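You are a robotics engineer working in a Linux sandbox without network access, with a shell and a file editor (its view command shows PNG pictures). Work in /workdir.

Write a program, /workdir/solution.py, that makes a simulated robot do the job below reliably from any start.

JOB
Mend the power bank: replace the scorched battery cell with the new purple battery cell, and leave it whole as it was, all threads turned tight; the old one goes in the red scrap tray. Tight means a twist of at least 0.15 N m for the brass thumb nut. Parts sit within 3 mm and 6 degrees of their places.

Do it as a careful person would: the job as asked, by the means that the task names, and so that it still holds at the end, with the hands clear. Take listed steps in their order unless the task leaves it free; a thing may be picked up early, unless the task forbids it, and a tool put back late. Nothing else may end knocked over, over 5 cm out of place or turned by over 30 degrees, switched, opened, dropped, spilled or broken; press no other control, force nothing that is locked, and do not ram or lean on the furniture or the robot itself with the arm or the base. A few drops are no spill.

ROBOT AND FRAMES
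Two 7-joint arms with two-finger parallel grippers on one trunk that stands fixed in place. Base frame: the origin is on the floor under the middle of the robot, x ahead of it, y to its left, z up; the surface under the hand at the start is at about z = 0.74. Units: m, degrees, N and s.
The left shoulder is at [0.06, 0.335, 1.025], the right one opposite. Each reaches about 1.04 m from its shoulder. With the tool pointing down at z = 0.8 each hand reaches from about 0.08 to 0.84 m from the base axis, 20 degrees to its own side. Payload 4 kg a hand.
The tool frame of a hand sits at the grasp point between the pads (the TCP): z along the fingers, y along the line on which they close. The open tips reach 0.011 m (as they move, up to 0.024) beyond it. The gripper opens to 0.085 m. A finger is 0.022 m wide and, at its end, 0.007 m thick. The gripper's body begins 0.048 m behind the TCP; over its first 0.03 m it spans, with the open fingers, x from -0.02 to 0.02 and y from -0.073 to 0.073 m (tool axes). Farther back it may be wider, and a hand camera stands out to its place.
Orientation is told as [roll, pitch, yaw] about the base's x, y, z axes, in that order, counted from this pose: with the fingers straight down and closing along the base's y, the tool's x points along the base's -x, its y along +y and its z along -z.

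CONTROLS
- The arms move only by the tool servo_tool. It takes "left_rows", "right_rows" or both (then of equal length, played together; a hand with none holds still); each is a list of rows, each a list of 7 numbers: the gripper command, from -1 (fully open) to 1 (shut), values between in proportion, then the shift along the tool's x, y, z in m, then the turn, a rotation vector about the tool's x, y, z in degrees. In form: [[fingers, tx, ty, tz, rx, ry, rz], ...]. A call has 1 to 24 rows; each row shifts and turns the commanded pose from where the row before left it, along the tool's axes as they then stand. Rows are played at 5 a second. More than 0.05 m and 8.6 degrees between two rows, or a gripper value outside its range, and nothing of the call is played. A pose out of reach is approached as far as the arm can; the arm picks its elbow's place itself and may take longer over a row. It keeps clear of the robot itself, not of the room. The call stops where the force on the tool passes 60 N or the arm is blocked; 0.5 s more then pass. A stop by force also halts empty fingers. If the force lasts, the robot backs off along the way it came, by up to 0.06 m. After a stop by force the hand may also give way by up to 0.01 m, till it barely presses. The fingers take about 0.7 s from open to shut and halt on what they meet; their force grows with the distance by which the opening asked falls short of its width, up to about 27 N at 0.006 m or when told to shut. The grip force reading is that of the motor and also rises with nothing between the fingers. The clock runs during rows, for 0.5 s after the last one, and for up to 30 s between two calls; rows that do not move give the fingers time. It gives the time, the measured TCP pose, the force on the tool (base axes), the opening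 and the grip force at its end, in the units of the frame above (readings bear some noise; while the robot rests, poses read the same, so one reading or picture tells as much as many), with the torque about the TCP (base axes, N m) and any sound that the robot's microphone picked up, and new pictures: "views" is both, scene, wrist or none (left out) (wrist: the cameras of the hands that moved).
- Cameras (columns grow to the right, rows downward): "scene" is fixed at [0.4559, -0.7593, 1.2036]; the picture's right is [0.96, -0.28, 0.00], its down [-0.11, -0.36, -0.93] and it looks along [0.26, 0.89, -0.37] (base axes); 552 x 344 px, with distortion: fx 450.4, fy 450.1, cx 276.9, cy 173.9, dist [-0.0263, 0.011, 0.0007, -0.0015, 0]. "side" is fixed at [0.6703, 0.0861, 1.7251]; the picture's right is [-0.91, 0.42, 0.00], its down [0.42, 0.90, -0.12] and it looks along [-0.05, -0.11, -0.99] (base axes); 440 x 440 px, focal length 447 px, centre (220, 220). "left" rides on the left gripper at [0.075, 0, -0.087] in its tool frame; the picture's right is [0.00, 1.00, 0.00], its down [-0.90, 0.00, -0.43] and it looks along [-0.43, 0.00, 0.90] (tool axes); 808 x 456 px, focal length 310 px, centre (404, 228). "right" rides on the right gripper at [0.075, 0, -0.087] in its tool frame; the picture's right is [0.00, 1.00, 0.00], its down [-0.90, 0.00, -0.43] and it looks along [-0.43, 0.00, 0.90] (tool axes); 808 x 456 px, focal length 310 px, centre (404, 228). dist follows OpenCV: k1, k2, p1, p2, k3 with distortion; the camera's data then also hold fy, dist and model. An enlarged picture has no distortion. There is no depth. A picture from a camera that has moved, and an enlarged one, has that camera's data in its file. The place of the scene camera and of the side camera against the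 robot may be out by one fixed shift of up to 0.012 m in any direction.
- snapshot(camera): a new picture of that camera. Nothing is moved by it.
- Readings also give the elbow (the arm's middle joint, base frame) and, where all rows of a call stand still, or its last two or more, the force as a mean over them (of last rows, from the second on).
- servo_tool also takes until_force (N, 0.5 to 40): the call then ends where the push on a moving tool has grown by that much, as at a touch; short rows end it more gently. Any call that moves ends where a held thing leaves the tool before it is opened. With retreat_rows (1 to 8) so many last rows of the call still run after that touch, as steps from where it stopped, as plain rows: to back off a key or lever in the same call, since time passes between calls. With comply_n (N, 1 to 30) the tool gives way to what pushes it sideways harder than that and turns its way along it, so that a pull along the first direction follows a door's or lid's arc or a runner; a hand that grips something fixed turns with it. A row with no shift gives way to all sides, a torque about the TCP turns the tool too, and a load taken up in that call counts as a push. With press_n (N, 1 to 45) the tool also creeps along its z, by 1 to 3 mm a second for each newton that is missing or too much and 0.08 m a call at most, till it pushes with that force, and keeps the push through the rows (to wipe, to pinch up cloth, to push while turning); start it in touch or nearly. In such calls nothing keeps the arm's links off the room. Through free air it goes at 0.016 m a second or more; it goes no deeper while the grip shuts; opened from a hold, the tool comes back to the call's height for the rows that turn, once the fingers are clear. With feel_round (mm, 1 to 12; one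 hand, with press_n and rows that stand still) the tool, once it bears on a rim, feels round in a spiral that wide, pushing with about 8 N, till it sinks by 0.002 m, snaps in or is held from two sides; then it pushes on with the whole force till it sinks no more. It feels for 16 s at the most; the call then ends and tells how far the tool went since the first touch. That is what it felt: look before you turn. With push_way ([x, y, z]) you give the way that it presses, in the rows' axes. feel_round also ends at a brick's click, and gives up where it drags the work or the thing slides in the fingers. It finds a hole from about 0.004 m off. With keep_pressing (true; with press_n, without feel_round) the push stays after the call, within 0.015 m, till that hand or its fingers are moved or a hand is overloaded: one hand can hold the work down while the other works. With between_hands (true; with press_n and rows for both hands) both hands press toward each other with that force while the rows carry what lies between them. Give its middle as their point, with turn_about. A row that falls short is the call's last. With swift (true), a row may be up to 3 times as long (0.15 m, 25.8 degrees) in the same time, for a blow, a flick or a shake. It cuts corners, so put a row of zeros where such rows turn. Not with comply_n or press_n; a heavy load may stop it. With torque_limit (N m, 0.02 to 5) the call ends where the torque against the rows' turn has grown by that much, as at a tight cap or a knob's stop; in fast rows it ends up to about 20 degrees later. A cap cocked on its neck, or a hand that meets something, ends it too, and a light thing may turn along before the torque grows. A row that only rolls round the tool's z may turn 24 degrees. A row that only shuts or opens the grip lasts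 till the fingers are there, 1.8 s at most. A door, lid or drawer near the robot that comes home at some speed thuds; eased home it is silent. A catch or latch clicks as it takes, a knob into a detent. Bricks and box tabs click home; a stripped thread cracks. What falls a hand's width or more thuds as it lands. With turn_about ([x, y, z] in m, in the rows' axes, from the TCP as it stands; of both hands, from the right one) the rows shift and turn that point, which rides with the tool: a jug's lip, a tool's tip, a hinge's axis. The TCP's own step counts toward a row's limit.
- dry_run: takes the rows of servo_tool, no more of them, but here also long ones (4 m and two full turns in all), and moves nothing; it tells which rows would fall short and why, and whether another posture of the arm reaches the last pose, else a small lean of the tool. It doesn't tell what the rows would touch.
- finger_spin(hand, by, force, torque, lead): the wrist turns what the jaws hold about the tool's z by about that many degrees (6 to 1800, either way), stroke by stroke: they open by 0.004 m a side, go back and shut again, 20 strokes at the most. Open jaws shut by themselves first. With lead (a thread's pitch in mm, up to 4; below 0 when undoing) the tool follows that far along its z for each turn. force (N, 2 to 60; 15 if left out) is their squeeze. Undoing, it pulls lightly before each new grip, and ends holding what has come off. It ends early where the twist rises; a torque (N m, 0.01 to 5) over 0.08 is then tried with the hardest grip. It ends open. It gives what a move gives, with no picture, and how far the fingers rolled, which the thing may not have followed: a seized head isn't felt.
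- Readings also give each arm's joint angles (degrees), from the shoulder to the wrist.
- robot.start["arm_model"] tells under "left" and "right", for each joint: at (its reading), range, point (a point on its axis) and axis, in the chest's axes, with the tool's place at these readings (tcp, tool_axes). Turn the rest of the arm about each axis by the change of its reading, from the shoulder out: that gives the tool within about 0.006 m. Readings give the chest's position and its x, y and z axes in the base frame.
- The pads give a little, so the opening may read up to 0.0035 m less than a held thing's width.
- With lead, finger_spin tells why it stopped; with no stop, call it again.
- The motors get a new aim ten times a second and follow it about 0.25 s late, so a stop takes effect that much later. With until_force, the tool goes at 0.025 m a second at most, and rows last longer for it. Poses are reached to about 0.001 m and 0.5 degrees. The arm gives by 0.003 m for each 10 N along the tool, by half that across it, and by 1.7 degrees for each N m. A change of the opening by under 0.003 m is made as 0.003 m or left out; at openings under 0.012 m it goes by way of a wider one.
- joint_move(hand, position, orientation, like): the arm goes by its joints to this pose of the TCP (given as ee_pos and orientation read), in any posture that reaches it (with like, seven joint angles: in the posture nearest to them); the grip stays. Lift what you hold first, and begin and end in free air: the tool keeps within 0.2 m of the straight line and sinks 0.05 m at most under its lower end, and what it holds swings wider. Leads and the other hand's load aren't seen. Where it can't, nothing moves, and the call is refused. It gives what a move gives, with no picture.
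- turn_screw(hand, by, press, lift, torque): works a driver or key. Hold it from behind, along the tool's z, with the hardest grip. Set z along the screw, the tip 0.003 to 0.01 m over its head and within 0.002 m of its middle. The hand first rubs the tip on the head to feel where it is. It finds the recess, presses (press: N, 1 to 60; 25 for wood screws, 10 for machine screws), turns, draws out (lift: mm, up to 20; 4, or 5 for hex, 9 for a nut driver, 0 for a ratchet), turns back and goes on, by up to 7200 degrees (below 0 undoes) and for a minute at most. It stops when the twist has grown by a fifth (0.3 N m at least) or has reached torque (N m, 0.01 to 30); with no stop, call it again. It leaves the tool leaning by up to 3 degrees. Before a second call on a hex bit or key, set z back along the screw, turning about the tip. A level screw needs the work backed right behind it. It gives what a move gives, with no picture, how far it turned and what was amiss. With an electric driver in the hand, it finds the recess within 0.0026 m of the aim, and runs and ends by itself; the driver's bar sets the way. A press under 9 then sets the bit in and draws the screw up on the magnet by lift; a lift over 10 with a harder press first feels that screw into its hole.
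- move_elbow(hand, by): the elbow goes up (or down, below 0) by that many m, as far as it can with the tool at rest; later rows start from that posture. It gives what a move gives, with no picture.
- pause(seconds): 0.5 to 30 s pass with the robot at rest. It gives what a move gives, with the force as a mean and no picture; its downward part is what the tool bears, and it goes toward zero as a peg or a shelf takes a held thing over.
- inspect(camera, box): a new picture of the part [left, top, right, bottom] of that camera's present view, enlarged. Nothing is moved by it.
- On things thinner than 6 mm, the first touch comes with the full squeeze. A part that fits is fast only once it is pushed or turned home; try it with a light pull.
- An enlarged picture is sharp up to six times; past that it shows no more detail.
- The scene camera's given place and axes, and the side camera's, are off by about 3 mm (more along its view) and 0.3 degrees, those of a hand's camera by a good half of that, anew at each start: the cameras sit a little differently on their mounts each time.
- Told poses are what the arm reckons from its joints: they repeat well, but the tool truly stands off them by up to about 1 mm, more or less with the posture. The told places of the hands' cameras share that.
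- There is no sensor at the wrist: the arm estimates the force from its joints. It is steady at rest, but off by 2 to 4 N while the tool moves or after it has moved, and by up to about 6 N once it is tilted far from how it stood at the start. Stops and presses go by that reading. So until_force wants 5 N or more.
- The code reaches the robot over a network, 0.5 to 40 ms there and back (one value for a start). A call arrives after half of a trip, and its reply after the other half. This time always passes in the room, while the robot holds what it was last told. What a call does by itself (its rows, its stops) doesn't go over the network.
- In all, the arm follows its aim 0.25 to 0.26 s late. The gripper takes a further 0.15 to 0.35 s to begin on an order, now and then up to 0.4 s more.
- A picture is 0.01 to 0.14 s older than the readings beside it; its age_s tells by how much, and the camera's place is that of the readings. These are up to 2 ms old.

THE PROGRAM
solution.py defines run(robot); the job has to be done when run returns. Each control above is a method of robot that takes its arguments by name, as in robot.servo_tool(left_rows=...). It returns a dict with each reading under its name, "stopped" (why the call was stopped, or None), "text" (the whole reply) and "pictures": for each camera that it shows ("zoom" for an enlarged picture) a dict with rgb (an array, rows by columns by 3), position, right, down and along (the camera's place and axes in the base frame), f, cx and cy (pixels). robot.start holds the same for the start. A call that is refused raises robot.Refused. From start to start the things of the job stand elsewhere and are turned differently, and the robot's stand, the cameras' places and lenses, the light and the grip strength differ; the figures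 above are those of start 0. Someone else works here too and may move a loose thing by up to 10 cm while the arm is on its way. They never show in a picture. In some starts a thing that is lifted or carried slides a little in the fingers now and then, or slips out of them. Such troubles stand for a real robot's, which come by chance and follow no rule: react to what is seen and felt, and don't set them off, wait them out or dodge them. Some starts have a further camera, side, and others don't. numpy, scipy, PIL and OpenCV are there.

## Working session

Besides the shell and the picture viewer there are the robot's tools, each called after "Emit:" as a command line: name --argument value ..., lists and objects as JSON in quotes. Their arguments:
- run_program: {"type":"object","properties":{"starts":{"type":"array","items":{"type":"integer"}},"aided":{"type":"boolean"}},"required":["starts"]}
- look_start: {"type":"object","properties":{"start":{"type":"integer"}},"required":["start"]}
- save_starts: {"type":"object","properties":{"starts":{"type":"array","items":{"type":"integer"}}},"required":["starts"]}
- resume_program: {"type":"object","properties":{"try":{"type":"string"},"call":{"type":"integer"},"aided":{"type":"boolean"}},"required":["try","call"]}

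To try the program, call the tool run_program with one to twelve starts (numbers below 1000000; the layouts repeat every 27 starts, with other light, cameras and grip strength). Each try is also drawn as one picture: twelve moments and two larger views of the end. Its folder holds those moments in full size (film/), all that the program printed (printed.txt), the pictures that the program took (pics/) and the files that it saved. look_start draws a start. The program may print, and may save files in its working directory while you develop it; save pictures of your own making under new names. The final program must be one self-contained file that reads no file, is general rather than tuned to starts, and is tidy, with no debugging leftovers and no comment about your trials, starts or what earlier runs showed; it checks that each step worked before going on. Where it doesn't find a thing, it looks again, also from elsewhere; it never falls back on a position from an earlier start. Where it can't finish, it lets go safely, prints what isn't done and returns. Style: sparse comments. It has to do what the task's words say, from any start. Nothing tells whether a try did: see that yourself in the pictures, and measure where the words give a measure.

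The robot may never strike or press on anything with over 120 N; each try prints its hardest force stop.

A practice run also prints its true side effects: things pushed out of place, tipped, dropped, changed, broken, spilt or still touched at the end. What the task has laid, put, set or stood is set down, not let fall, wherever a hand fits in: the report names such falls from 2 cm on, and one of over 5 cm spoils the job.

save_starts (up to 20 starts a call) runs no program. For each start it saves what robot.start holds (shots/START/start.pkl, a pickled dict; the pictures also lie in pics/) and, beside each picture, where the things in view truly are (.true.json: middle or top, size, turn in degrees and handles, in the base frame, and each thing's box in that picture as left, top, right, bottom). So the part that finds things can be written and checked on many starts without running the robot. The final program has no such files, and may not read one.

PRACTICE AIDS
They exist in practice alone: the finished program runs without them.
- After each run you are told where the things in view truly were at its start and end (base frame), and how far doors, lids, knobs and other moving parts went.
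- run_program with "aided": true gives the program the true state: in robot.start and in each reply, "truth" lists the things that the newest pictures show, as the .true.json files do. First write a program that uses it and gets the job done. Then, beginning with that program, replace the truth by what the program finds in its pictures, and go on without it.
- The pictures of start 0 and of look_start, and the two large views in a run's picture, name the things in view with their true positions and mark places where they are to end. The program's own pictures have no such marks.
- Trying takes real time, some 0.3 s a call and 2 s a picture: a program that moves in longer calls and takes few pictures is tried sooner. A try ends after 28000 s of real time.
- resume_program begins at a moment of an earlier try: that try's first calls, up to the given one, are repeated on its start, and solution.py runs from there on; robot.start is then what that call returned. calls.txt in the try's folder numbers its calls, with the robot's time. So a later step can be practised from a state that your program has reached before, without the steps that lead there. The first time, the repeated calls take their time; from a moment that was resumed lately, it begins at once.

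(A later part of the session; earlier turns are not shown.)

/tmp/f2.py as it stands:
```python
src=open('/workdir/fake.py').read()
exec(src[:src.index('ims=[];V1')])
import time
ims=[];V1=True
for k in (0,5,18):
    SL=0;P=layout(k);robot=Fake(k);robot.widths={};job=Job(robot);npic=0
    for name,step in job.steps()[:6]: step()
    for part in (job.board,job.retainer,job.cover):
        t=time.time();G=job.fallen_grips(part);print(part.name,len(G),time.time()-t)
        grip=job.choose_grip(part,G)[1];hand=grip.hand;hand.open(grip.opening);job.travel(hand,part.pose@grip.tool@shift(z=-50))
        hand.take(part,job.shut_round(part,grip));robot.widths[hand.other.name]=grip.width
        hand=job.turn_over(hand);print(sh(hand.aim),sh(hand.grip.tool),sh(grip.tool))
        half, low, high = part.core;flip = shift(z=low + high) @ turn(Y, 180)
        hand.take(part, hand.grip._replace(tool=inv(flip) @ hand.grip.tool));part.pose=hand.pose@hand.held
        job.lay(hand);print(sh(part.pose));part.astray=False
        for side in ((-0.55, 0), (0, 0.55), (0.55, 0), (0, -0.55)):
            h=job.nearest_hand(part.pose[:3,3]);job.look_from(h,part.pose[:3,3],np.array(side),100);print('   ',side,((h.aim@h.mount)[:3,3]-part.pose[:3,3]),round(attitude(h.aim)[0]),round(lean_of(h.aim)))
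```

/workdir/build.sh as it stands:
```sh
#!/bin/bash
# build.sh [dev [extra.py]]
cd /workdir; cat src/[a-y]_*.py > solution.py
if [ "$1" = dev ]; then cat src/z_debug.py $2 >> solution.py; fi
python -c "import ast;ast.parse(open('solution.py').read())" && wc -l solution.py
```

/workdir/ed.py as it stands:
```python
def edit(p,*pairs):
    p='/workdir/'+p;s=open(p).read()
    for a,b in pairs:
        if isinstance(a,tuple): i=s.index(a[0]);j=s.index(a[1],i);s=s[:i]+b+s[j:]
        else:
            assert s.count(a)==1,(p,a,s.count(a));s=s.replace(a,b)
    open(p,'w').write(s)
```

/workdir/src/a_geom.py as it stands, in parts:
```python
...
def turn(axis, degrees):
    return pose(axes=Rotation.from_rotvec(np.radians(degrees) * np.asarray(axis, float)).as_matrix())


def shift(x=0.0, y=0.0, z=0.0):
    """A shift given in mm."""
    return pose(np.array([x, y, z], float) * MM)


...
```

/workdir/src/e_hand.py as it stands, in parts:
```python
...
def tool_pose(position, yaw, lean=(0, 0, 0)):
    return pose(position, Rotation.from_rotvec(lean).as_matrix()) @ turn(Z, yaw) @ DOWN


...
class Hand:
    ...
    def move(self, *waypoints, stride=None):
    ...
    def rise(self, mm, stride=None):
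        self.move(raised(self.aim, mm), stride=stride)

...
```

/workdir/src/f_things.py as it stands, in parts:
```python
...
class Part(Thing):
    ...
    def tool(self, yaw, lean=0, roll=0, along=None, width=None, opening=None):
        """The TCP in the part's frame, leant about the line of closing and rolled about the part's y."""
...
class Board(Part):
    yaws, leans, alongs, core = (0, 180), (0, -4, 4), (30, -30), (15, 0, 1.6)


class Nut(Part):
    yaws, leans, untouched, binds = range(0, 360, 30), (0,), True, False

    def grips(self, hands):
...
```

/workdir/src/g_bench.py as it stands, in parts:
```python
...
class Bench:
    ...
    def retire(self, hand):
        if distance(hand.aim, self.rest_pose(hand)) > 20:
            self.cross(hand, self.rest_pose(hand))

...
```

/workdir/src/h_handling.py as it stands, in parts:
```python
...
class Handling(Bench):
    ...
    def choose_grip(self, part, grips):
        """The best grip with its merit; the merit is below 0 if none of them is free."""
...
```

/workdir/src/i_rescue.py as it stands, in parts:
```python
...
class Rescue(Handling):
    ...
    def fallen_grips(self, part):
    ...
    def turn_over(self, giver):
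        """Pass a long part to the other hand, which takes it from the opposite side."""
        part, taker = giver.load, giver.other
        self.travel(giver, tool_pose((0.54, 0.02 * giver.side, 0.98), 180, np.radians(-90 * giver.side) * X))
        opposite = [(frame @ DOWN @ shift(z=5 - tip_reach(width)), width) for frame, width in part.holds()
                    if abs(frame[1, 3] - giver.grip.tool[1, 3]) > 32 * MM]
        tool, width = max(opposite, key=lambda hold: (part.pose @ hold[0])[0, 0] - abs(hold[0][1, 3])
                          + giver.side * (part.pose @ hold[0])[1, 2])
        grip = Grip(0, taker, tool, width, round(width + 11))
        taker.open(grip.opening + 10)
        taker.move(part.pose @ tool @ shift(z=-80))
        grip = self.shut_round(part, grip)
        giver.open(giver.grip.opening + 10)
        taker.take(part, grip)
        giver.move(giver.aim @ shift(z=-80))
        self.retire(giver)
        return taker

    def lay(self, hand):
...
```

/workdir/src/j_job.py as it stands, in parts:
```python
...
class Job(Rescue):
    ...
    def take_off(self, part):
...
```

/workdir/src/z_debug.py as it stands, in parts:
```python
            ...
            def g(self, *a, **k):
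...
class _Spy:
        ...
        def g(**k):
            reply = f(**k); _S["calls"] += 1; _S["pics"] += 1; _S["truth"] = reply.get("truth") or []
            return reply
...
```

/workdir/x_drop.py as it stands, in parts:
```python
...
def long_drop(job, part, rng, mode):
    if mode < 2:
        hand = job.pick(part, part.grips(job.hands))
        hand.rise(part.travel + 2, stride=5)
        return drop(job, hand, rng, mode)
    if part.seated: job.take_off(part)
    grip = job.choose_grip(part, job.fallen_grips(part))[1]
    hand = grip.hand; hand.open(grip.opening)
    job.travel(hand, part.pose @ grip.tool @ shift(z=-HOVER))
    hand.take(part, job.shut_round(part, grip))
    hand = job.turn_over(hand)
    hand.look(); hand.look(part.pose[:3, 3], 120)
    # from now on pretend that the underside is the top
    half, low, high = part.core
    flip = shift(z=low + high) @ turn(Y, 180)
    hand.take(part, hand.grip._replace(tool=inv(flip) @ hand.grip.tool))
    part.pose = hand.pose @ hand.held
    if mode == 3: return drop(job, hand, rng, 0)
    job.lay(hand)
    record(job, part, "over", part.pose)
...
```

```bash
cd /workdir && python - <<'E'
from ed import edit
edit('src/f_things.py',('''alongs, core = (0, 180), (0, -4, 4), (30, -30), (15, 0, 1.6)
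''','''alongs, core = (0, 180), (0, -4, 4), (30, -30), (15, 0, 1.6)

    def holds(self):
        yield from super().holds()
        yield from ((shift(z=self.pinch_z) @ turn(Z, yaw), self.width) for yaw in range(0, 360, 90))
'''))
edit('x_drop.py',('''    if part.seated: job.take_off(part)
    grip = job.choose_grip(part, job.fallen_grips(part))[1]''','''    if part.seated and part is not job.board: job.take_off(part)
    grip = job.choose_grip(part, [g for g in job.fallen_grips(part) if abs(g.tool[1, 3]) > 0.015])[1]'''),
('''    hand = job.turn_over(hand)
''','''    hand.rise(part.travel + 2, stride=5)
    hand = job.turn_over(hand)
'''))
E
sed -i 's/for name,step in job.steps()\[:6\]: step()/for name,step in job.steps()[:4]: step()/; s/grip=job.choose_grip(part,G)\[1\]/grip=job.choose_grip(part,[g for g in G if abs(g.tool[1,3])>.015])[1]/' /tmp/f2.py; ./build.sh dev x_drop.py; python /tmp/f2.py 2>&1 | grep -v "grip nut" | tail -70
```

```text
2019 solution.py
   grip cover 7.4 left cost 0.0 yaw/lean 270 [-5.  0.  0.] 51 0.0s
   grip cover 7.4 right cost 0.0 yaw/lean 90 [ 5. -0.  0.] 51 0.0s
   grip cover 6.7 left cost 0.0 yaw/lean 270 [-0.  0.  0.] 51 0.0s
board 672 0.028075695037841797
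   grip board 7.0 left cost 0.6 yaw/lean 270 [-0.  0.  0.] 41 0.1s
[480.  -16.9 980.  -90.   -0.   -0. ] [  0.   -30.   -17.65  -0.    -0.    90.  ] [  0.    30.    19.25 180.     0.    90.  ]
   OUT OF REACH right [581.79 116.79 980.   180.    -0.    45.  ] 0.739
   OUT OF REACH right [581.79 116.79 970.96 180.    -0.    45.  ] 0.736
[603.   138.   747.93   0.    -0.   -45.  ]
    (-0.55, 0) [-0.116  0.     0.21 ] 180 43
    (0, 0.55) [0.    0.116 0.21 ] 187 31
    (0.55, 0) [0.116 0.    0.21 ] 180 15
    (0, -0.55) [ 0.    -0.116  0.21 ] 173 31
retainer 672 0.027509212493896484
   grip retainer 6.8 left cost 0.4 yaw/lean 90 [ 0. -0.  0.] 35 0.1s
[576.   -18.31 980.   -90.     0.    -0.  ] [  0.   -18.   -16.16   0.    -0.   -90.  ] [  0.    18.    22.16 180.     0.   -90.  ]
   OUT OF REACH right [ 741.07 -130.53  980.   -179.14   -6.95   82.94] 0.749
   OUT OF REACH right [ 751.78 -137.81  980.   -179.95   -1.62   88.38] 0.764
   OUT OF REACH right [ 755. -140.  980.  180.    0.   90.] 0.769
   OUT OF REACH right [ 755.   -140.    970.54  180.      0.     90.  ] 0.766
   OUT OF REACH right [ 755.   -140.    946.89  180.      0.     90.  ] 0.758
   OUT OF REACH right [ 755.   -140.    923.24  180.      0.     90.  ] 0.751
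   OUT OF REACH right [ 755.  -140.   899.6  180.     0.    90. ] 0.745
   OUT OF REACH right [ 755.   -140.    875.95  180.      0.     90.  ] 0.739
[ 755.   -158.    745.79    0.      0.   -180.  ]
    (-0.55, 0) [-0.116  0.     0.21 ] 180 43
    (0, 0.55) [0.    0.116 0.21 ] 187 31
    (0.55, 0) [ 0.038 -0.023  0.236] 179 7
    (0, -0.55) [ 0.    -0.116  0.21 ] 173 31
cover 672 0.02631068229675293
   grip cover 7.4 right cost 0.6 yaw/lean 90 [ 0. -0.  0.] 51 0.0s
[480.    36.89 980.    90.    -0.     0.  ] [  0.    30.   -10.94   0.    -0.   -90.  ] [  0.   -30.    45.94 180.     0.   -90.  ]
[ 567.  -70.  745.    0.    0. -180.]
    (-0.55, 0) [-0.116 -0.     0.21 ] 180 43
    (0, 0.55) [0.    0.116 0.21 ] 187 31
    (0.55, 0) [ 0.116 -0.     0.21 ] 180 15
    (0, -0.55) [ 0.    -0.116  0.21 ] 173 31
   plan 2.3s 5
   grip cover 7.5 left cost 0.0 yaw/lean 270 [-5.  0.  0.] 51 0.0s
   grip cover 7.4 right cost 0.0 yaw/lean 90 [ 5. -0.  0.] 51 0.0s
   grip cover 7.4 left cost 0.0 yaw/lean 270 [-0.  0.  0.] 51 0.0s
board 672 0.02979135513305664
   grip board 7.4 left cost 0.6 yaw/lean 90 [ 0. -0.  0.] 41 0.0s
[600.  -16.9 980.  -90.    0.   -0. ] [  0.   -30.   -17.65   0.    -0.   -90.  ] [  0.    30.    19.25 180.     0.   -90.  ]
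   OUT OF REACH right [ 665.8    29.16  980.   -179.95    1.62  -88.38] 0.75
   OUT OF REACH right [667.  30. 980. 180.   0. -90.] 0.756
   OUT OF REACH right [667.    30.   970.52 180.     0.   -90.  ] 0.753
   OUT OF REACH right [667.    30.   946.81 180.     0.   -90.  ] 0.745
   OUT OF REACH right [667.   30.  923.1 180.    0.  -90. ] 0.738
[667.    60.   747.93   0.     0.     0.  ]
    (-0.55, 0) [-0.116  0.     0.21 ] 180 43
    (0, 0.55) [0.    0.116 0.21 ] 187 31
    (0.55, 0) [0.083 0.019 0.225] 181 7
    (0, -0.55) [ 0.    -0.116  0.21 ] 173 31
retainer 672 0.0323328971862793
   grip retainer 7.4 left cost 0.4 yaw/lean 90 [ 0. -0.  0.] 35 0.0s
[576.   -18.31 980.   -90.     0.    -0.  ] [  0.   -18.   -16.16   0.    -0.   -90.  ] [  0.    18.    22.16 180.     0.   -90.  ]
[ 567.   -180.    745.79    0.     -0.     90.  ]
    (-0.55, 0) [-0.116  0.     0.21 ] 180 43
    (0, 0.55) [0.    0.116 0.21 ] 187 31
    (0.55, 0) [ 0.116 -0.     0.21 ] 180 15
    (0, -0.55) [ 0.    -0.116  0.21 ] 173 31
cover 672 0.03080916404724121
   grip cover 7.5 right cost 0.6 yaw/lean 90 [ 0. -0.  0.] 51 0.1s
[480.    36.89 980.    90.    -0.     0.  ] [  0.    30.   -10.94   0.    -0.   -90.  ] [  0.   -30.    45.94 180.     0.   -90.  ]
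[ 483.  -12.  745.    0.    0. -180.]
    (-0.55, 0) [-0.116  0.     0.21 ] 180 43
    (0, 0.55) [0.    0.116 0.21 ] 187 31
    (0.55, 0) [ 0.116 -0.     0.21 ] 180 15
    (0, -0.55) [ 0.    -0.116  0.21 ] 173 31
```

```bash
cd /workdir && python - <<'E'
from ed import edit
edit('src/i_rescue.py',('(0.54, 0.02 * giver.side, 0.98)','(0.54, 0.02 * giver.side, 0.92)'),('''        self.retire(giver)
        return taker''','''        self.retire(giver)
        taker.move(tool_pose((0.54, 0.1 * taker.side, 0.88), 180))
        return taker'''))
E
./build.sh dev x_drop.py; python /tmp/f2.py 2>&1 | grep -E "OUT|Error|Trace" | head
```

```text
2020 solution.py
   OUT OF REACH right [ 749.92 -139.06  880.    180.     -0.     87.87] 0.736
   OUT OF REACH right [ 755. -140.  880.  180.    0.   90.] 0.74
   OUT OF REACH right [ 755.   -140.    871.13  180.      0.     90.  ] 0.738
```

Emit:
run_program --starts '[300,301,302,303,304,305,306,307,308,309,310,311]' --aided true

```text
start 300: the program ran to its end; ended at 492 s after 212 calls; force stops 0; side effects: none; picture: runs/030_start300/film.png
truly, at the start (base frame, m): power bank cover middle [0.655, 0.06, 0.766], turned -90.0 degrees; purple battery cell middle [0.649, -0.165, 0.754], turned -12.0 degrees; brass thumb nut middle [0.655, 0.181, 0.79], turned -90.0 degrees; brass thumb nut middle [0.655, -0.061, 0.79], turned -90.0 degrees; red scrap tray inside top [0.642, 0.269, 0.749], turned 179.0 degrees; red scrap tray middle [0.642, 0.269, 0.758], turned 179.0 degrees; power bank middle [0.655, 0.06, 0.77], turned -90.0 degrees; blue work mat middle [0.665, 0.06, 0.742], turned -90.0 degrees; cell cradle middle [0.725, -0.14, 0.75], turned -90.0 degrees
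truly, at the end (base frame, m): cell retainer middle [0.655, 0.074, 0.771], turned -90.0 degrees; charge board middle [0.655, 0.074, 0.777], turned -90.0 degrees; power bank cover middle [0.721, 0.098, 0.762], turned -98.0 degrees; purple battery cell middle [0.655, 0.146, 0.758], turned -90.0 degrees; purple battery cell middle [0.649, -0.165, 0.754], turned -12.0 degrees; purple battery cell middle [0.655, 0.004, 0.758], turned -90.0 degrees; brass thumb nut middle [0.629, 0.278, 0.761], turned -51.0 degrees; brass thumb nut middle [0.704, -0.028, 0.786], turned -130.0 degrees; scorched battery cell middle [0.655, 0.075, 0.758], turned -90.0 degrees; red scrap tray inside top [0.642, 0.269, 0.749], turned 179.0 degrees; power bank middle [0.655, 0.075, 0.77], turned -90.0 degrees; blue work mat middle [0.665, 0.06, 0.742], turned -90.0 degrees; cell cradle middle [0.725, -0.14, 0.75], turned -90.0 degrees; red scrap tray middle [0.642, 0.269, 0.758], turned 179.0 degrees; power bank leaflet middle [1.025, 0.117, 0.873], turned -83.0 degrees
H: the bank is not where it was
H: the bank is not where it was

start 301: the program ran to its end; ended at 618 s after 284 calls; force stops 0; side effects: none; picture: runs/030_start301/film.png
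truly, at the start (base frame, m): power bank cover middle [0.655, -0.04, 0.766], turned -90.0 degrees; purple battery cell middle [0.786, -0.152, 0.754], turned 77.0 degrees; brass thumb nut middle [0.655, 0.081, 0.79], turned -90.0 degrees; brass thumb nut middle [0.655, -0.161, 0.79], turned -90.0 degrees; red scrap tray inside top [0.737, 0.15, 0.749], turned -90.0 degrees; cell cradle middle [0.725, -0.24, 0.75], turned -90.0 degrees; power bank middle [0.655, -0.04, 0.77], turned -90.0 degrees; red scrap tray middle [0.737, 0.15, 0.758], turned -90.0 degrees; blue work mat middle [0.665, -0.04, 0.742], turned -90.0 degrees
truly, at the end (base frame, m): cell retainer middle [0.62, -0.006, 0.748], turned -89.0 degrees; charge board middle [0.601, 0.182, 0.748], turned 0.0 degrees; power bank cover middle [0.671, -0.047, 0.791], turned -75.0 degrees; purple battery cell middle [0.654, 0.031, 0.758], turned -90.0 degrees; purple battery cell middle [0.786, -0.152, 0.754], turned 77.0 degrees; purple battery cell middle [0.655, -0.111, 0.758], turned -90.0 degrees; brass thumb nut middle [0.593, 0.089, 0.751], turned -74.0 degrees; brass thumb nut middle [0.713, -0.135, 0.751], turned -41.0 degrees; scorched battery cell middle [0.655, -0.04, 0.758], turned -90.0 degrees; red scrap tray inside top [0.737, 0.15, 0.749], turned -90.0 degrees; power bank middle [0.655, -0.04, 0.77], turned -90.0 degrees; blue work mat middle [0.665, -0.04, 0.742], turned -90.0 degrees; cell cradle middle [0.725, -0.24, 0.75], turned -90.0 degrees; red scrap tray middle [0.737, 0.15, 0.758], turned -90.0 degrees; power bank leaflet middle [0.944, -0.169, 0.873], turned -92.0 degrees

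start 302: the program ran to its end; ended at 522 s after 231 calls; force stops 0; side effects: pb board on the floor; picture: runs/030_start302/film.png
truly, at the start (base frame, m): power bank cover middle [0.655, 0.01, 0.766], turned -90.0 degrees; purple battery cell middle [0.653, -0.22, 0.754], turned -97.0 degrees; brass thumb nut middle [0.655, 0.131, 0.79], turned -90.0 degrees; brass thumb nut middle [0.655, -0.111, 0.79], turned -90.0 degrees; red scrap tray inside top [0.737, 0.2, 0.749], turned -90.0 degrees; red scrap tray middle [0.737, 0.2, 0.758], turned -90.0 degrees; cell cradle middle [0.725, -0.19, 0.75], turned -90.0 degrees; power bank middle [0.655, 0.01, 0.77], turned -90.0 degrees; blue work mat middle [0.665, 0.01, 0.742], turned -90.0 degrees
truly, at the end (base frame, m): cell retainer middle [0.72, 0.023, 0.75], turned -109.0 degrees; charge board middle [0.215, 0.127, 0.042], turned 39.0 degrees; power bank cover middle [0.602, 0.143, 0.762], turned -90.0 degrees; purple battery cell middle [0.655, 0.081, 0.758], turned -90.0 degrees; purple battery cell middle [0.653, -0.22, 0.754], turned -97.0 degrees; purple battery cell middle [0.655, -0.061, 0.758], turned -90.0 degrees; brass thumb nut middle [0.692, 0.11, 0.751], turned -142.0 degrees; brass thumb nut middle [0.598, -0.109, 0.751], turned -118.0 degrees; scorched battery cell middle [0.655, 0.01, 0.758], turned -90.0 degrees; red scrap tray inside top [0.737, 0.2, 0.749], turned -90.0 degrees; power bank middle [0.655, 0.01, 0.77], turned -90.0 degrees; blue work mat middle [0.665, 0.01, 0.742], turned -90.0 degrees; red scrap tray middle [0.737, 0.2, 0.758], turned -90.0 degrees; cell cradle middle [0.725, -0.19, 0.75], turned -90.0 degrees
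H: the left arm was stopped: stopped in row 4 (left hand): the arm was blocked; the commanded pose is now the measured one
H: the cover is not where it was

start 303: the program ran to its end; ended at 584 s after 273 calls; force stops 0; side effects: none; picture: runs/030_start303/film.png
truly, at the start (base frame, m): power bank cover middle [0.605, 0.06, 0.766], turned -90.0 degrees; purple battery cell middle [0.612, -0.142, 0.754], turned -92.0 degrees; brass thumb nut middle [0.605, 0.181, 0.79], turned -90.0 degrees; brass thumb nut middle [0.605, -0.061, 0.79], turned -90.0 degrees; red scrap tray inside top [0.711, 0.136, 0.749], turned 156.0 degrees; cell cradle middle [0.675, -0.14, 0.75], turned -90.0 degrees; power bank middle [0.605, 0.06, 0.77], turned -90.0 degrees; blue work mat middle [0.615, 0.06, 0.742], turned -90.0 degrees
truly, at the end (base frame, m): cell retainer middle [0.577, 0.069, 0.766], turned -103.0 degrees; charge board middle [0.713, -0.028, 0.748], turned -90.0 degrees; power bank cover middle [0.521, -0.028, 0.762], turned -90.0 degrees; purple battery cell middle [0.604, 0.131, 0.758], turned -90.0 degrees; purple battery cell middle [0.612, -0.142, 0.754], turned -92.0 degrees; purple battery cell middle [0.605, -0.011, 0.758], turned -90.0 degrees; brass thumb nut middle [0.605, 0.238, 0.751], turned 71.0 degrees; brass thumb nut middle [0.572, -0.076, 0.757], turned 103.0 degrees; scorched battery cell middle [0.605, 0.06, 0.758], turned -90.0 degrees; red scrap tray inside top [0.711, 0.136, 0.749], turned 156.0 degrees; power bank middle [0.605, 0.06, 0.77], turned -90.0 degrees; cell cradle middle [0.675, -0.14, 0.75], turned -90.0 degrees; blue work mat middle [0.615, 0.06, 0.742], turned -90.0 degrees; red scrap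 tray middle [0.711, 0.136, 0.758], turned 156.0 degrees

start 304: the program ran to its end; ended at 536 s after 237 calls; force stops 0; side effects: pb board on the floor; pb lid is still touched; picture: runs/030_start304/film.png
truly, at the start (base frame, m): power bank cover middle [0.605, -0.04, 0.766], turned -90.0 degrees; purple battery cell middle [0.592, -0.199, 0.754], turned 7.0 degrees; brass thumb nut middle [0.605, 0.081, 0.79], turned -90.0 degrees; brass thumb nut middle [0.605, -0.161, 0.79], turned -90.0 degrees; red scrap tray inside top [0.709, 0.073, 0.749], turned -61.0 degrees; cell cradle middle [0.675, -0.24, 0.75], turned -90.0 degrees; power bank middle [0.605, -0.04, 0.77], turned -90.0 degrees; blue work mat middle [0.615, -0.04, 0.742], turned -90.0 degrees
truly, at the end (base frame, m): cell retainer middle [0.643, 0.001, 0.748], turned -86.0 degrees; power bank cover middle [0.464, 0.004, 0.899], turned 5.0 degrees; purple battery cell middle [0.604, 0.031, 0.758], turned -90.0 degrees; purple battery cell middle [0.592, -0.199, 0.754], turned 7.0 degrees; purple battery cell middle [0.605, -0.111, 0.758], turned -90.0 degrees; brass thumb nut middle [0.675, 0.026, 0.751], turned -176.0 degrees; brass thumb nut middle [0.633, -0.122, 0.753], turned 161.0 degrees; scorched battery cell middle [0.605, -0.04, 0.758], turned -90.0 degrees; red scrap tray inside top [0.711, 0.073, 0.749], turned -61.0 degrees; power bank middle [0.605, -0.04, 0.77], turned -90.0 degrees; blue work mat middle [0.615, -0.04, 0.742], turned -90.0 degrees; red scrap tray middle [0.711, 0.073, 0.758], turned -61.0 degrees; cell cradle middle [0.675, -0.24, 0.75], turned -90.0 degrees
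H: the left arm was stopped: stopped in row 12 (left hand): the arm was blocked (upper arm on something outside); the commanded pose is now the measured one
H: the left arm was stopped: stopped in row 12 (left hand): the arm was blocked (upper arm on something outside); the commanded pose is now the measured one

start 305: the program ran to its end; ended at 481 s after 213 calls; force stops 0; side effects: none; picture: runs/030_start305/film.png
truly, at the start (base frame, m): power bank cover middle [0.555, -0.09, 0.766], turned -90.0 degrees; purple battery cell middle [0.672, -0.317, 0.754], turned -100.0 degrees; brass thumb nut middle [0.555, 0.031, 0.79], turned -90.0 degrees; brass thumb nut middle [0.555, -0.211, 0.79], turned -90.0 degrees; red scrap tray inside top [0.577, 0.117, 0.749], turned -164.0 degrees; red scrap tray middle [0.577, 0.117, 0.758], turned -164.0 degrees; cell cradle middle [0.625, -0.29, 0.75], turned -90.0 degrees; power bank middle [0.555, -0.09, 0.77], turned -90.0 degrees; blue work mat middle [0.565, -0.09, 0.742], turned -90.0 degrees
truly, at the end (base frame, m): cell retainer middle [0.555, -0.09, 0.771], turned -90.0 degrees; charge board middle [0.514, -0.081, 0.781], turned -140.0 degrees; power bank cover middle [0.479, -0.09, 0.762], turned -90.0 degrees; purple battery cell middle [0.555, -0.019, 0.758], turned -90.0 degrees; purple battery cell middle [0.672, -0.317, 0.754], turned -100.0 degrees; purple battery cell middle [0.555, -0.161, 0.758], turned -90.0 degrees; brass thumb nut middle [0.589, 0.001, 0.751], turned -76.0 degrees; brass thumb nut middle [0.487, -0.182, 0.786], turned 54.0 degrees; scorched battery cell middle [0.555, -0.09, 0.758], turned -90.0 degrees; red scrap tray inside top [0.577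, 0.117, 0.749], turned -164.0 degrees; power bank middle [0.555, -0.09, 0.77], turned -90.0 degrees; blue work mat middle [0.565, -0.09, 0.742], turned -90.0 degrees; red scrap tray middle [0.577, 0.117, 0.758], turned -164.0 degrees; cell cradle middle [0.625, -0.29, 0.75], turned -90.0 degrees; power bank leaflet middle [0.892, -0.074, 0.873], turned -75.0 degrees
H: the left arm was stopped: stopped in row 13 (left hand): the arm was blocked; the commanded pose is now the measured one
H: something is in the fingers' way at the retainer
H: something is in the fingers' way at the cover

start 306: the program ran to its end; ended at 419 s after 187 calls; force stops 0; side effects: none; picture: runs/030_start306/film.png
truly, at the start (base frame, m): power bank cover middle [0.605, 0.11, 0.766], turned -90.0 degrees; purple battery cell middle [0.736, -0.033, 0.754], turned -86.0 degrees; brass thumb nut middle [0.605, 0.231, 0.79], turned -90.0 degrees; brass thumb nut middle [0.605, -0.011, 0.79], turned -90.0 degrees; red scrap tray inside top [0.687, 0.3, 0.749], turned -90.0 degrees; power bank middle [0.605, 0.11, 0.77], turned -90.0 degrees; red scrap tray middle [0.687, 0.3, 0.758], turned -90.0 degrees; blue work mat middle [0.615, 0.11, 0.742], turned -90.0 degrees
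truly, at the end (base frame, m): power bank cover middle [0.605, 0.11, 0.766], turned -90.0 degrees; purple battery cell middle [0.736, -0.033, 0.754], turned -86.0 degrees; brass thumb nut middle [0.638, 0.186, 0.757], turned -105.0 degrees; brass thumb nut middle [0.696, 0.014, 0.751], turned 46.0 degrees; red scrap tray inside top [0.687, 0.3, 0.749], turned -90.0 degrees; power bank middle [0.605, 0.11, 0.77], turned -90.0 degrees; blue work mat middle [0.615, 0.11, 0.742], turned -90.0 degrees; red scrap tray middle [0.687, 0.3, 0.758], turned -90.0 degrees; cell cradle middle [0.675, -0.09, 0.75], turned -90.0 degrees; power bank leaflet middle [0.986, 0.167, 0.873], turned -82.0 degrees
H: servo_tool was refused: row 1 steps farther than a row can; nothing moved
H: the fingers missed the board
H: servo_tool was refused: row 1 steps farther than a row can; nothing moved
H: servo_tool was refused: row 1 steps farther than a row can; nothing moved

start 307: the program ran to its end; ended at 497 s after 207 calls; force stops 0; side effects: pb board on the floor; pb nut a on the floor; picture: runs/030_start307/film.png
truly, at the start (base frame, m): power bank cover middle [0.655, -0.09, 0.766], turned -90.0 degrees; purple battery cell middle [0.761, -0.186, 0.754], turned 46.0 degrees; brass thumb nut middle [0.655, 0.031, 0.79], turned -90.0 degrees; brass thumb nut middle [0.655, -0.211, 0.79], turned -90.0 degrees; red scrap tray inside top [0.739, 0.064, 0.749], turned -78.0 degrees; power bank middle [0.655, -0.09, 0.77], turned -90.0 degrees; blue work mat middle [0.665, -0.09, 0.742], turned -90.0 degrees; cell cradle middle [0.725, -0.29, 0.75], turned -90.0 degrees; red scrap tray middle [0.739, 0.064, 0.758], turned -78.0 degrees
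truly, at the end (base frame, m): 
H: the left arm was stopped: stopped in row 10 (left hand): the arm was blocked (upper arm on something outside); the commanded pose is now the measured one
H: the right arm was stopped: stopped in row 9 (right hand): the held thing left the tool; the commanded pose is now the measured one

start 308: the program ran to its end; ended at 346 s after 156 calls; force stops 0; side effects: pb base was pushed out of place; picture: runs/030_start308/film.png
truly, at the start (base frame, m): power bank cover middle [0.655, 0.06, 0.766], turned -90.0 degrees; purple battery cell middle [0.776, -0.154, 0.754], turned -109.0 degrees; brass thumb nut middle [0.655, 0.181, 0.79], turned -90.0 degrees; brass thumb nut middle [0.655, -0.061, 0.79], turned -90.0 degrees; red scrap tray inside top [0.759, 0.105, 0.749], turned 62.0 degrees; power bank middle [0.655, 0.06, 0.77], turned -90.0 degrees; blue work mat middle [0.665, 0.06, 0.742], turned -90.0 degrees; red scrap tray middle [0.759, 0.105, 0.758], turned 62.0 degrees; cell cradle middle [0.725, -0.14, 0.75], turned -90.0 degrees
truly, at the end (base frame, m): power bank cover middle [0.579, 0.139, 0.766], turned -91.0 degrees; purple battery cell middle [0.776, -0.154, 0.754], turned -109.0 degrees; brass thumb nut middle [0.58, 0.26, 0.79], turned -91.0 degrees; brass thumb nut middle [0.629, -0.031, 0.757], turned -81.0 degrees; red scrap tray inside top [0.759, 0.105, 0.749], turned 62.0 degrees; power bank middle [0.579, 0.139, 0.77], turned -91.0 degrees; blue work mat middle [0.665, 0.06, 0.742], turned -90.0 degrees; red scrap tray middle [0.759, 0.105, 0.758], turned 62.0 degrees; cell cradle middle [0.725, -0.14, 0.75], turned -90.0 degrees
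H: something is in the fingers' way at the cover
H: the fingers missed the board
H: the bank is not where it was

start 309: the program ran to its end; ended at 334 s after 141 calls; force stops 0; side effects: pb base was pushed out of place; picture: runs/030_start309/film.png
truly, at the start (base frame, m): power bank cover middle [0.655, 0.11, 0.766], turned -90.0 degrees; purple battery cell middle [0.664, -0.147, 0.754], turned -56.0 degrees; brass thumb nut middle [0.655, 0.231, 0.79], turned -90.0 degrees; brass thumb nut middle [0.655, -0.011, 0.79], turned -90.0 degrees; red scrap tray inside top [0.772, 0.148, 0.749], turned 59.0 degrees; power bank middle [0.655, 0.11, 0.77], turned -90.0 degrees; blue work mat middle [0.665, 0.11, 0.742], turned -90.0 degrees; red scrap tray middle [0.772, 0.148, 0.758], turned 59.0 degrees; cell cradle middle [0.725, -0.09, 0.75], turned -90.0 degrees
truly, at the end (base frame, m): power bank cover middle [0.583, 0.191, 0.766], turned -90.0 degrees; purple battery cell middle [0.664, -0.147, 0.754], turned -56.0 degrees; brass thumb nut middle [0.582, 0.312, 0.79], turned -90.0 degrees; brass thumb nut middle [0.613, 0.009, 0.751], turned 16.0 degrees; red scrap tray inside top [0.772, 0.148, 0.749], turned 59.0 degrees; power bank middle [0.583, 0.191, 0.77], turned -90.0 degrees; blue work mat middle [0.665, 0.11, 0.742], turned -90.0 degrees; red scrap tray middle [0.772, 0.148, 0.758], turned 59.0 degrees; cell cradle middle [0.725, -0.09, 0.75], turned -90.0 degrees
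H: something is in the fingers' way at the cover
H: the bank is not where it was
H: the bank is not where it was
H: the cover slipped from the fingers

start 310: the program ran to its end; ended at 540 s after 251 calls; force stops 0; side effects: none; picture: runs/030_start310/film.png
truly, at the start (base frame, m): power bank cover middle [0.655, 0.11, 0.766], turned -90.0 degrees; purple battery cell middle [0.934, 0.031, 0.749], turned 95.0 degrees; brass thumb nut middle [0.655, 0.231, 0.79], turned -90.0 degrees; brass thumb nut middle [0.655, -0.011, 0.79], turned -90.0 degrees; red scrap tray inside top [0.696, 0.317, 0.749], turned -5.0 degrees; power bank middle [0.655, 0.11, 0.77], turned -90.0 degrees; cell cradle middle [0.725, -0.09, 0.75], turned -90.0 degrees; blue work mat middle [0.665, 0.11, 0.742], turned -90.0 degrees; red scrap tray middle [0.696, 0.317, 0.758], turned -5.0 degrees
truly, at the end (base frame, m): cell retainer middle [0.655, 0.11, 0.771], turned -89.0 degrees; charge board middle [0.655, 0.11, 0.777], turned -89.0 degrees; power bank cover middle [0.707, 0.136, 0.762], turned -87.0 degrees; purple battery cell middle [0.654, 0.181, 0.758], turned -89.0 degrees; purple battery cell middle [0.934, 0.031, 0.749], turned 95.0 degrees; purple battery cell middle [0.656, 0.039, 0.758], turned -89.0 degrees; brass thumb nut middle [0.624, 0.26, 0.757], turned -155.0 degrees; brass thumb nut middle [0.622, 0.007, 0.751], turned -129.0 degrees; scorched battery cell middle [0.655, 0.11, 0.758], turned -89.0 degrees; red scrap tray inside top [0.696, 0.317, 0.749], turned -5.0 degrees; power bank middle [0.655, 0.11, 0.77], turned -89.0 degrees; blue work mat middle [0.665, 0.11, 0.742], turned -90.0 degrees; cell cradle middle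 [0.725, -0.09, 0.75], turned -90.0 degrees; red scrap tray middle [0.696, 0.317, 0.758], turned -5.0 degrees; power bank leaflet middle [1.066, 0.067, 0.873], turned -81.0 degrees
H: the fingers missed the retainer

start 311: the program ran to its end; ended at 651 s after 290 calls; force stops 0; side effects: none; picture: runs/030_start311/film.png
truly, at the start (base frame, m): power bank cover middle [0.555, -0.04, 0.766], turned -90.0 degrees; purple battery cell middle [0.686, -0.259, 0.754], turned 60.0 degrees; brass thumb nut middle [0.555, 0.081, 0.79], turned -90.0 degrees; brass thumb nut middle [0.555, -0.161, 0.79], turned -90.0 degrees; red scrap tray inside top [0.549, 0.173, 0.749], turned -156.0 degrees; red scrap tray middle [0.549, 0.173, 0.758], turned -156.0 degrees; cell cradle middle [0.625, -0.24, 0.75], turned -90.0 degrees; power bank middle [0.555, -0.04, 0.77], turned -90.0 degrees; blue work mat middle [0.565, -0.04, 0.742], turned -90.0 degrees
truly, at the end (base frame, m): cell retainer middle [0.671, 0.107, 0.748], turned -90.0 degrees; charge board middle [0.438, -0.065, 0.748], turned -159.0 degrees; power bank cover middle [0.628, 0.0, 0.762], turned 90.0 degrees; purple battery cell middle [0.554, 0.031, 0.758], turned -90.0 degrees; purple battery cell middle [0.686, -0.259, 0.754], turned 60.0 degrees; purple battery cell middle [0.555, -0.111, 0.758], turned -90.0 degrees; brass thumb nut middle [0.481, 0.096, 0.751], turned -44.0 degrees; brass thumb nut middle [0.565, -0.218, 0.751], turned 23.0 degrees; scorched battery cell middle [0.555, -0.04, 0.758], turned -90.0 degrees; red scrap tray inside top [0.549, 0.173, 0.749], turned -156.0 degrees; power bank middle [0.555, -0.04, 0.77], turned -90.0 degrees; blue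 work mat middle [0.565, -0.04, 0.742], turned -90.0 degrees; cell cradle middle [0.625, -0.24, 0.75], turned -90.0 degrees; red scrap tray middle [0.549, 0.173, 0.758], turned -156.0 degrees; power bank leaflet middle [0.879, -0.022, 0.873], turned -103.0 degrees
H: the left arm was stopped: stopped in row 14 (left hand): the arm was blocked; the commanded pose is now the measured one
```

```bash
cd /workdir && grep -A9 finger runs/030_start308/log.txt | sed -E 's/ +/ /g' | cut -c1-260 | head -50; grep -h "finger" -A1 runs/030_*/log.txt | grep -E "^\[.* (L|R) finger" | sed -E 's/ +/ /g; s/.*gap/gap/' | cut -c1-150
```

```text
[ 72 219.4] R finger 0 {'by': -720} [653.2 -61.3 816.2] [0.0, -0.2, 10.1] F [-0.6, 1.3, -0.1] Tz 0.03 grip 39.0 gap 24.8 q7 160.5 it has come off its thread and is still held -350.0 
[ 73 221.1] R servo_ 6 {'until_force': 12} [653.1 -61. 830. ] [0.0, -0.2, 10.1] F [-1.1, 0.4, -2.1] gap 24.8 q7 160.5 
[ 74 222.2] L servo_ 1 [654.6 145.6 786.8] [0.1, -4.8, -90.1] F [2.1, -0.4, 0.4] gap 50.4 q7 -96.7 
[ 75 223.5] L servo_ 4 [654.1 145.5 837.3] [0.1, -4.8, -90.0] F [2.8, 0.5, 0.2] gap 50.4 q7 -97.6 
[ 76 226.9] L servo_ 14 [439.2 399.9 980.1] [0.2, 0.4, -180.0] F [2.5, 2.1, 0.2] gap 50.4 q7 8.5 
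[ 77 232.2] R servo_ 24 [639. -29.5 829.5] [-0.2, -0.2, -167.4] F [-0.4, -1.6, 0.6] gap 24.8 q7 -3.1 
[ 78 234.2] R servo_ 7 [636.9 -25.2 824.8] [0.1, -0.1, 167.4] F [-1.5, -0.7, 0.4] gap 24.8 q7 -26.9 
[ 79 235.7] R servo_ 1 [636.9 -25.2 824.9] [0.1, -0.1, 167.4] F [-1.5, -0.7, 0.8] gap 49.1 q7 -26.9 
[ 80 237.2] R servo_ 5 [636.9 -25.2 824.8] [0.1, -0.1, 167.4] F [-1.5, -0.8, 0.9] gap 49.1 q7 -26.9 
[ 81 239.3] R servo_ 4 [637.3 -24.5 874.1] [0.1, -0.2, 167.4] F [-1.1, -0.4, -0.7] gap 49.1 q7 -28.3 
--
[ 102 261.8] !! close_on something is in the fingers' way at the cover
[ 102 261.8] !! unscrew something is in the fingers' way at the cover
[ 102 261.8] HARNESS something is in the fingers' way at the cover
[ 103 263.1] R servo_ 4 [657.1 -28. 855.4] [-0.4, -4.9, 90.2] F [-0.5, 0.3, 0.3] gap 51.2 q7 -97.1 
[ 103 263.1] >> take_off cover
[ 103 263.1] >> plan_places
[ 103 263.1] spots {'cover': array([579.2 , 138.82, -0.1 ]), 'retainer': array([ 590.77, -117.2 , -0.1 ]), 'board': array([719.38, 242.58, -0.1 ]), 'nut': array([655.39, 250.69, -0.1 ])} 2.2s
[ 103 263.1] >> close_on cover
[ 103 263.1] >> choose_grip cover
[ 103 263.1] grip 2.7 left [ 0. 12. 36.82 180. 0. 90. ] 51
[ 104 266.1] L servo_ 1 [439.6 399.6 979.8] [0.1, 0.3, -179.9] F [1.9, -1.7, -0.4] gap 50.4 q7 8.3 
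[ 105 269.4] R servo_ 14 [ 440.4 -401.2 978.2] [-0.2, 0.1, 179.6] F [-0.6, 0.5, 1.7] gap 51.2 q7 20.3 
--
[ 124 303.8] !! shut_round the fingers missed the board
[ 124 303.8] HARNESS the fingers missed the board
[ 125 305.1] L servo_ 1 [658.5 89.6 792.8] [0.0, -0.3, 91.4] F [1.8, 0.6, 0.1] gap 10.0 q7 51.9 
[ 126 306.5] L servo_ 4 [658.5 89.3 843.2] [0.0, -0.2, 91.4] F [2.9, 0.0, 0.4] gap 10.0 q7 53.1 
[ 126 306.5] >> close_on retainer
[ 126 306.5] >> choose_grip retainer
[ 126 306.5] grip 6.5 left [ 0. 0. 23.81 180. 0. 90. ] 35
[ 127 307.6] L servo_ 1 [658.6 89.3 843.3] [0.0, -0.2, 91.4] F [3.1, -0.3, 0.9] gap 34.8 q7 53.1 
[ 128 312.9] L servo_ 24 [658.6 59.6 841. ] [0.1, 0.0, -91.0] F [0.5, 1.3, 0.1] gap 34.8 q7 -110.3 
[ 129 313.7] L servo_ 1 [659. 59.2 840.9] [0.1, 0.0, -88.7] F [2.0, 0.4, 0.0] gap 34.8 q7 -112.4 
[ 131 313.7] fit#39 bank pic [23, 24] play 9 score 0.02 [650.91 57.78 744.94 -0. -0. 0.96] moved [-7.93 -1.63 -0.06 -0. -0. -0.43] ERR [ 71.9 -81.2 -0.6] yaw 1.0 tilt 0 0.5s
gap 24.8 q7 163.0 it has come off its thread and is still held -350.0 
gap 24.8 q7 -169.4 it has come off its thread and is still held -370.0 
gap 24.8 q7 171.5 it has come off its thread and is still held -360.0 
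gap 24.8 q7 -166.0 it has come off its thread and is still held -350.0 
gap 24.8 q7 169.1 it has come off its thread and is still held -360.0 
gap 24.8 q7 -162.9 it has come off its thread and is still held -360.0 
gap 24.8 q7 168.1 it has come off its thread and is still held -370.0 
gap 24.8 q7 -160.9 it has come off its thread and is still held -370.0 
gap 23.6 q7 169.8 it has come off its thread and is still held -370.0 
gap 24.8 q7 -165.7 it has come off its thread and is still held -360.0 
gap 24.9 q7 172.1 it has come off its thread and is still held -200.0 
gap 24.9 q7 -170.0 it has come off its thread and is still held -360.0 
gap 24.4 q7 170.4 it has come off its thread and is still held -370.0 
gap 24.8 q7 -166.2 it has come off its thread and is still held -200.0 
gap 24.4 q7 167.5 it has come off its thread and is still held -350.0 
gap 24.8 q7 -153.1 it has come off its thread and is still held -330.0 
gap 24.8 q7 160.5 it has come off its thread and is still held -350.0 
gap 24.8 q7 151.7 it has come off its thread and is still held -340.0 
gap 24.8 q7 149.3 it has come off its thread and is still held -340.0 
gap 24.8 q7 -164.4 it has come off its thread and is still held -370.0 
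gap 24.4 q7 168.6 it has come off its thread and is still held -380.0 
gap 24.4 q7 -169.9 it has come off its thread and is still held -370.0 
```

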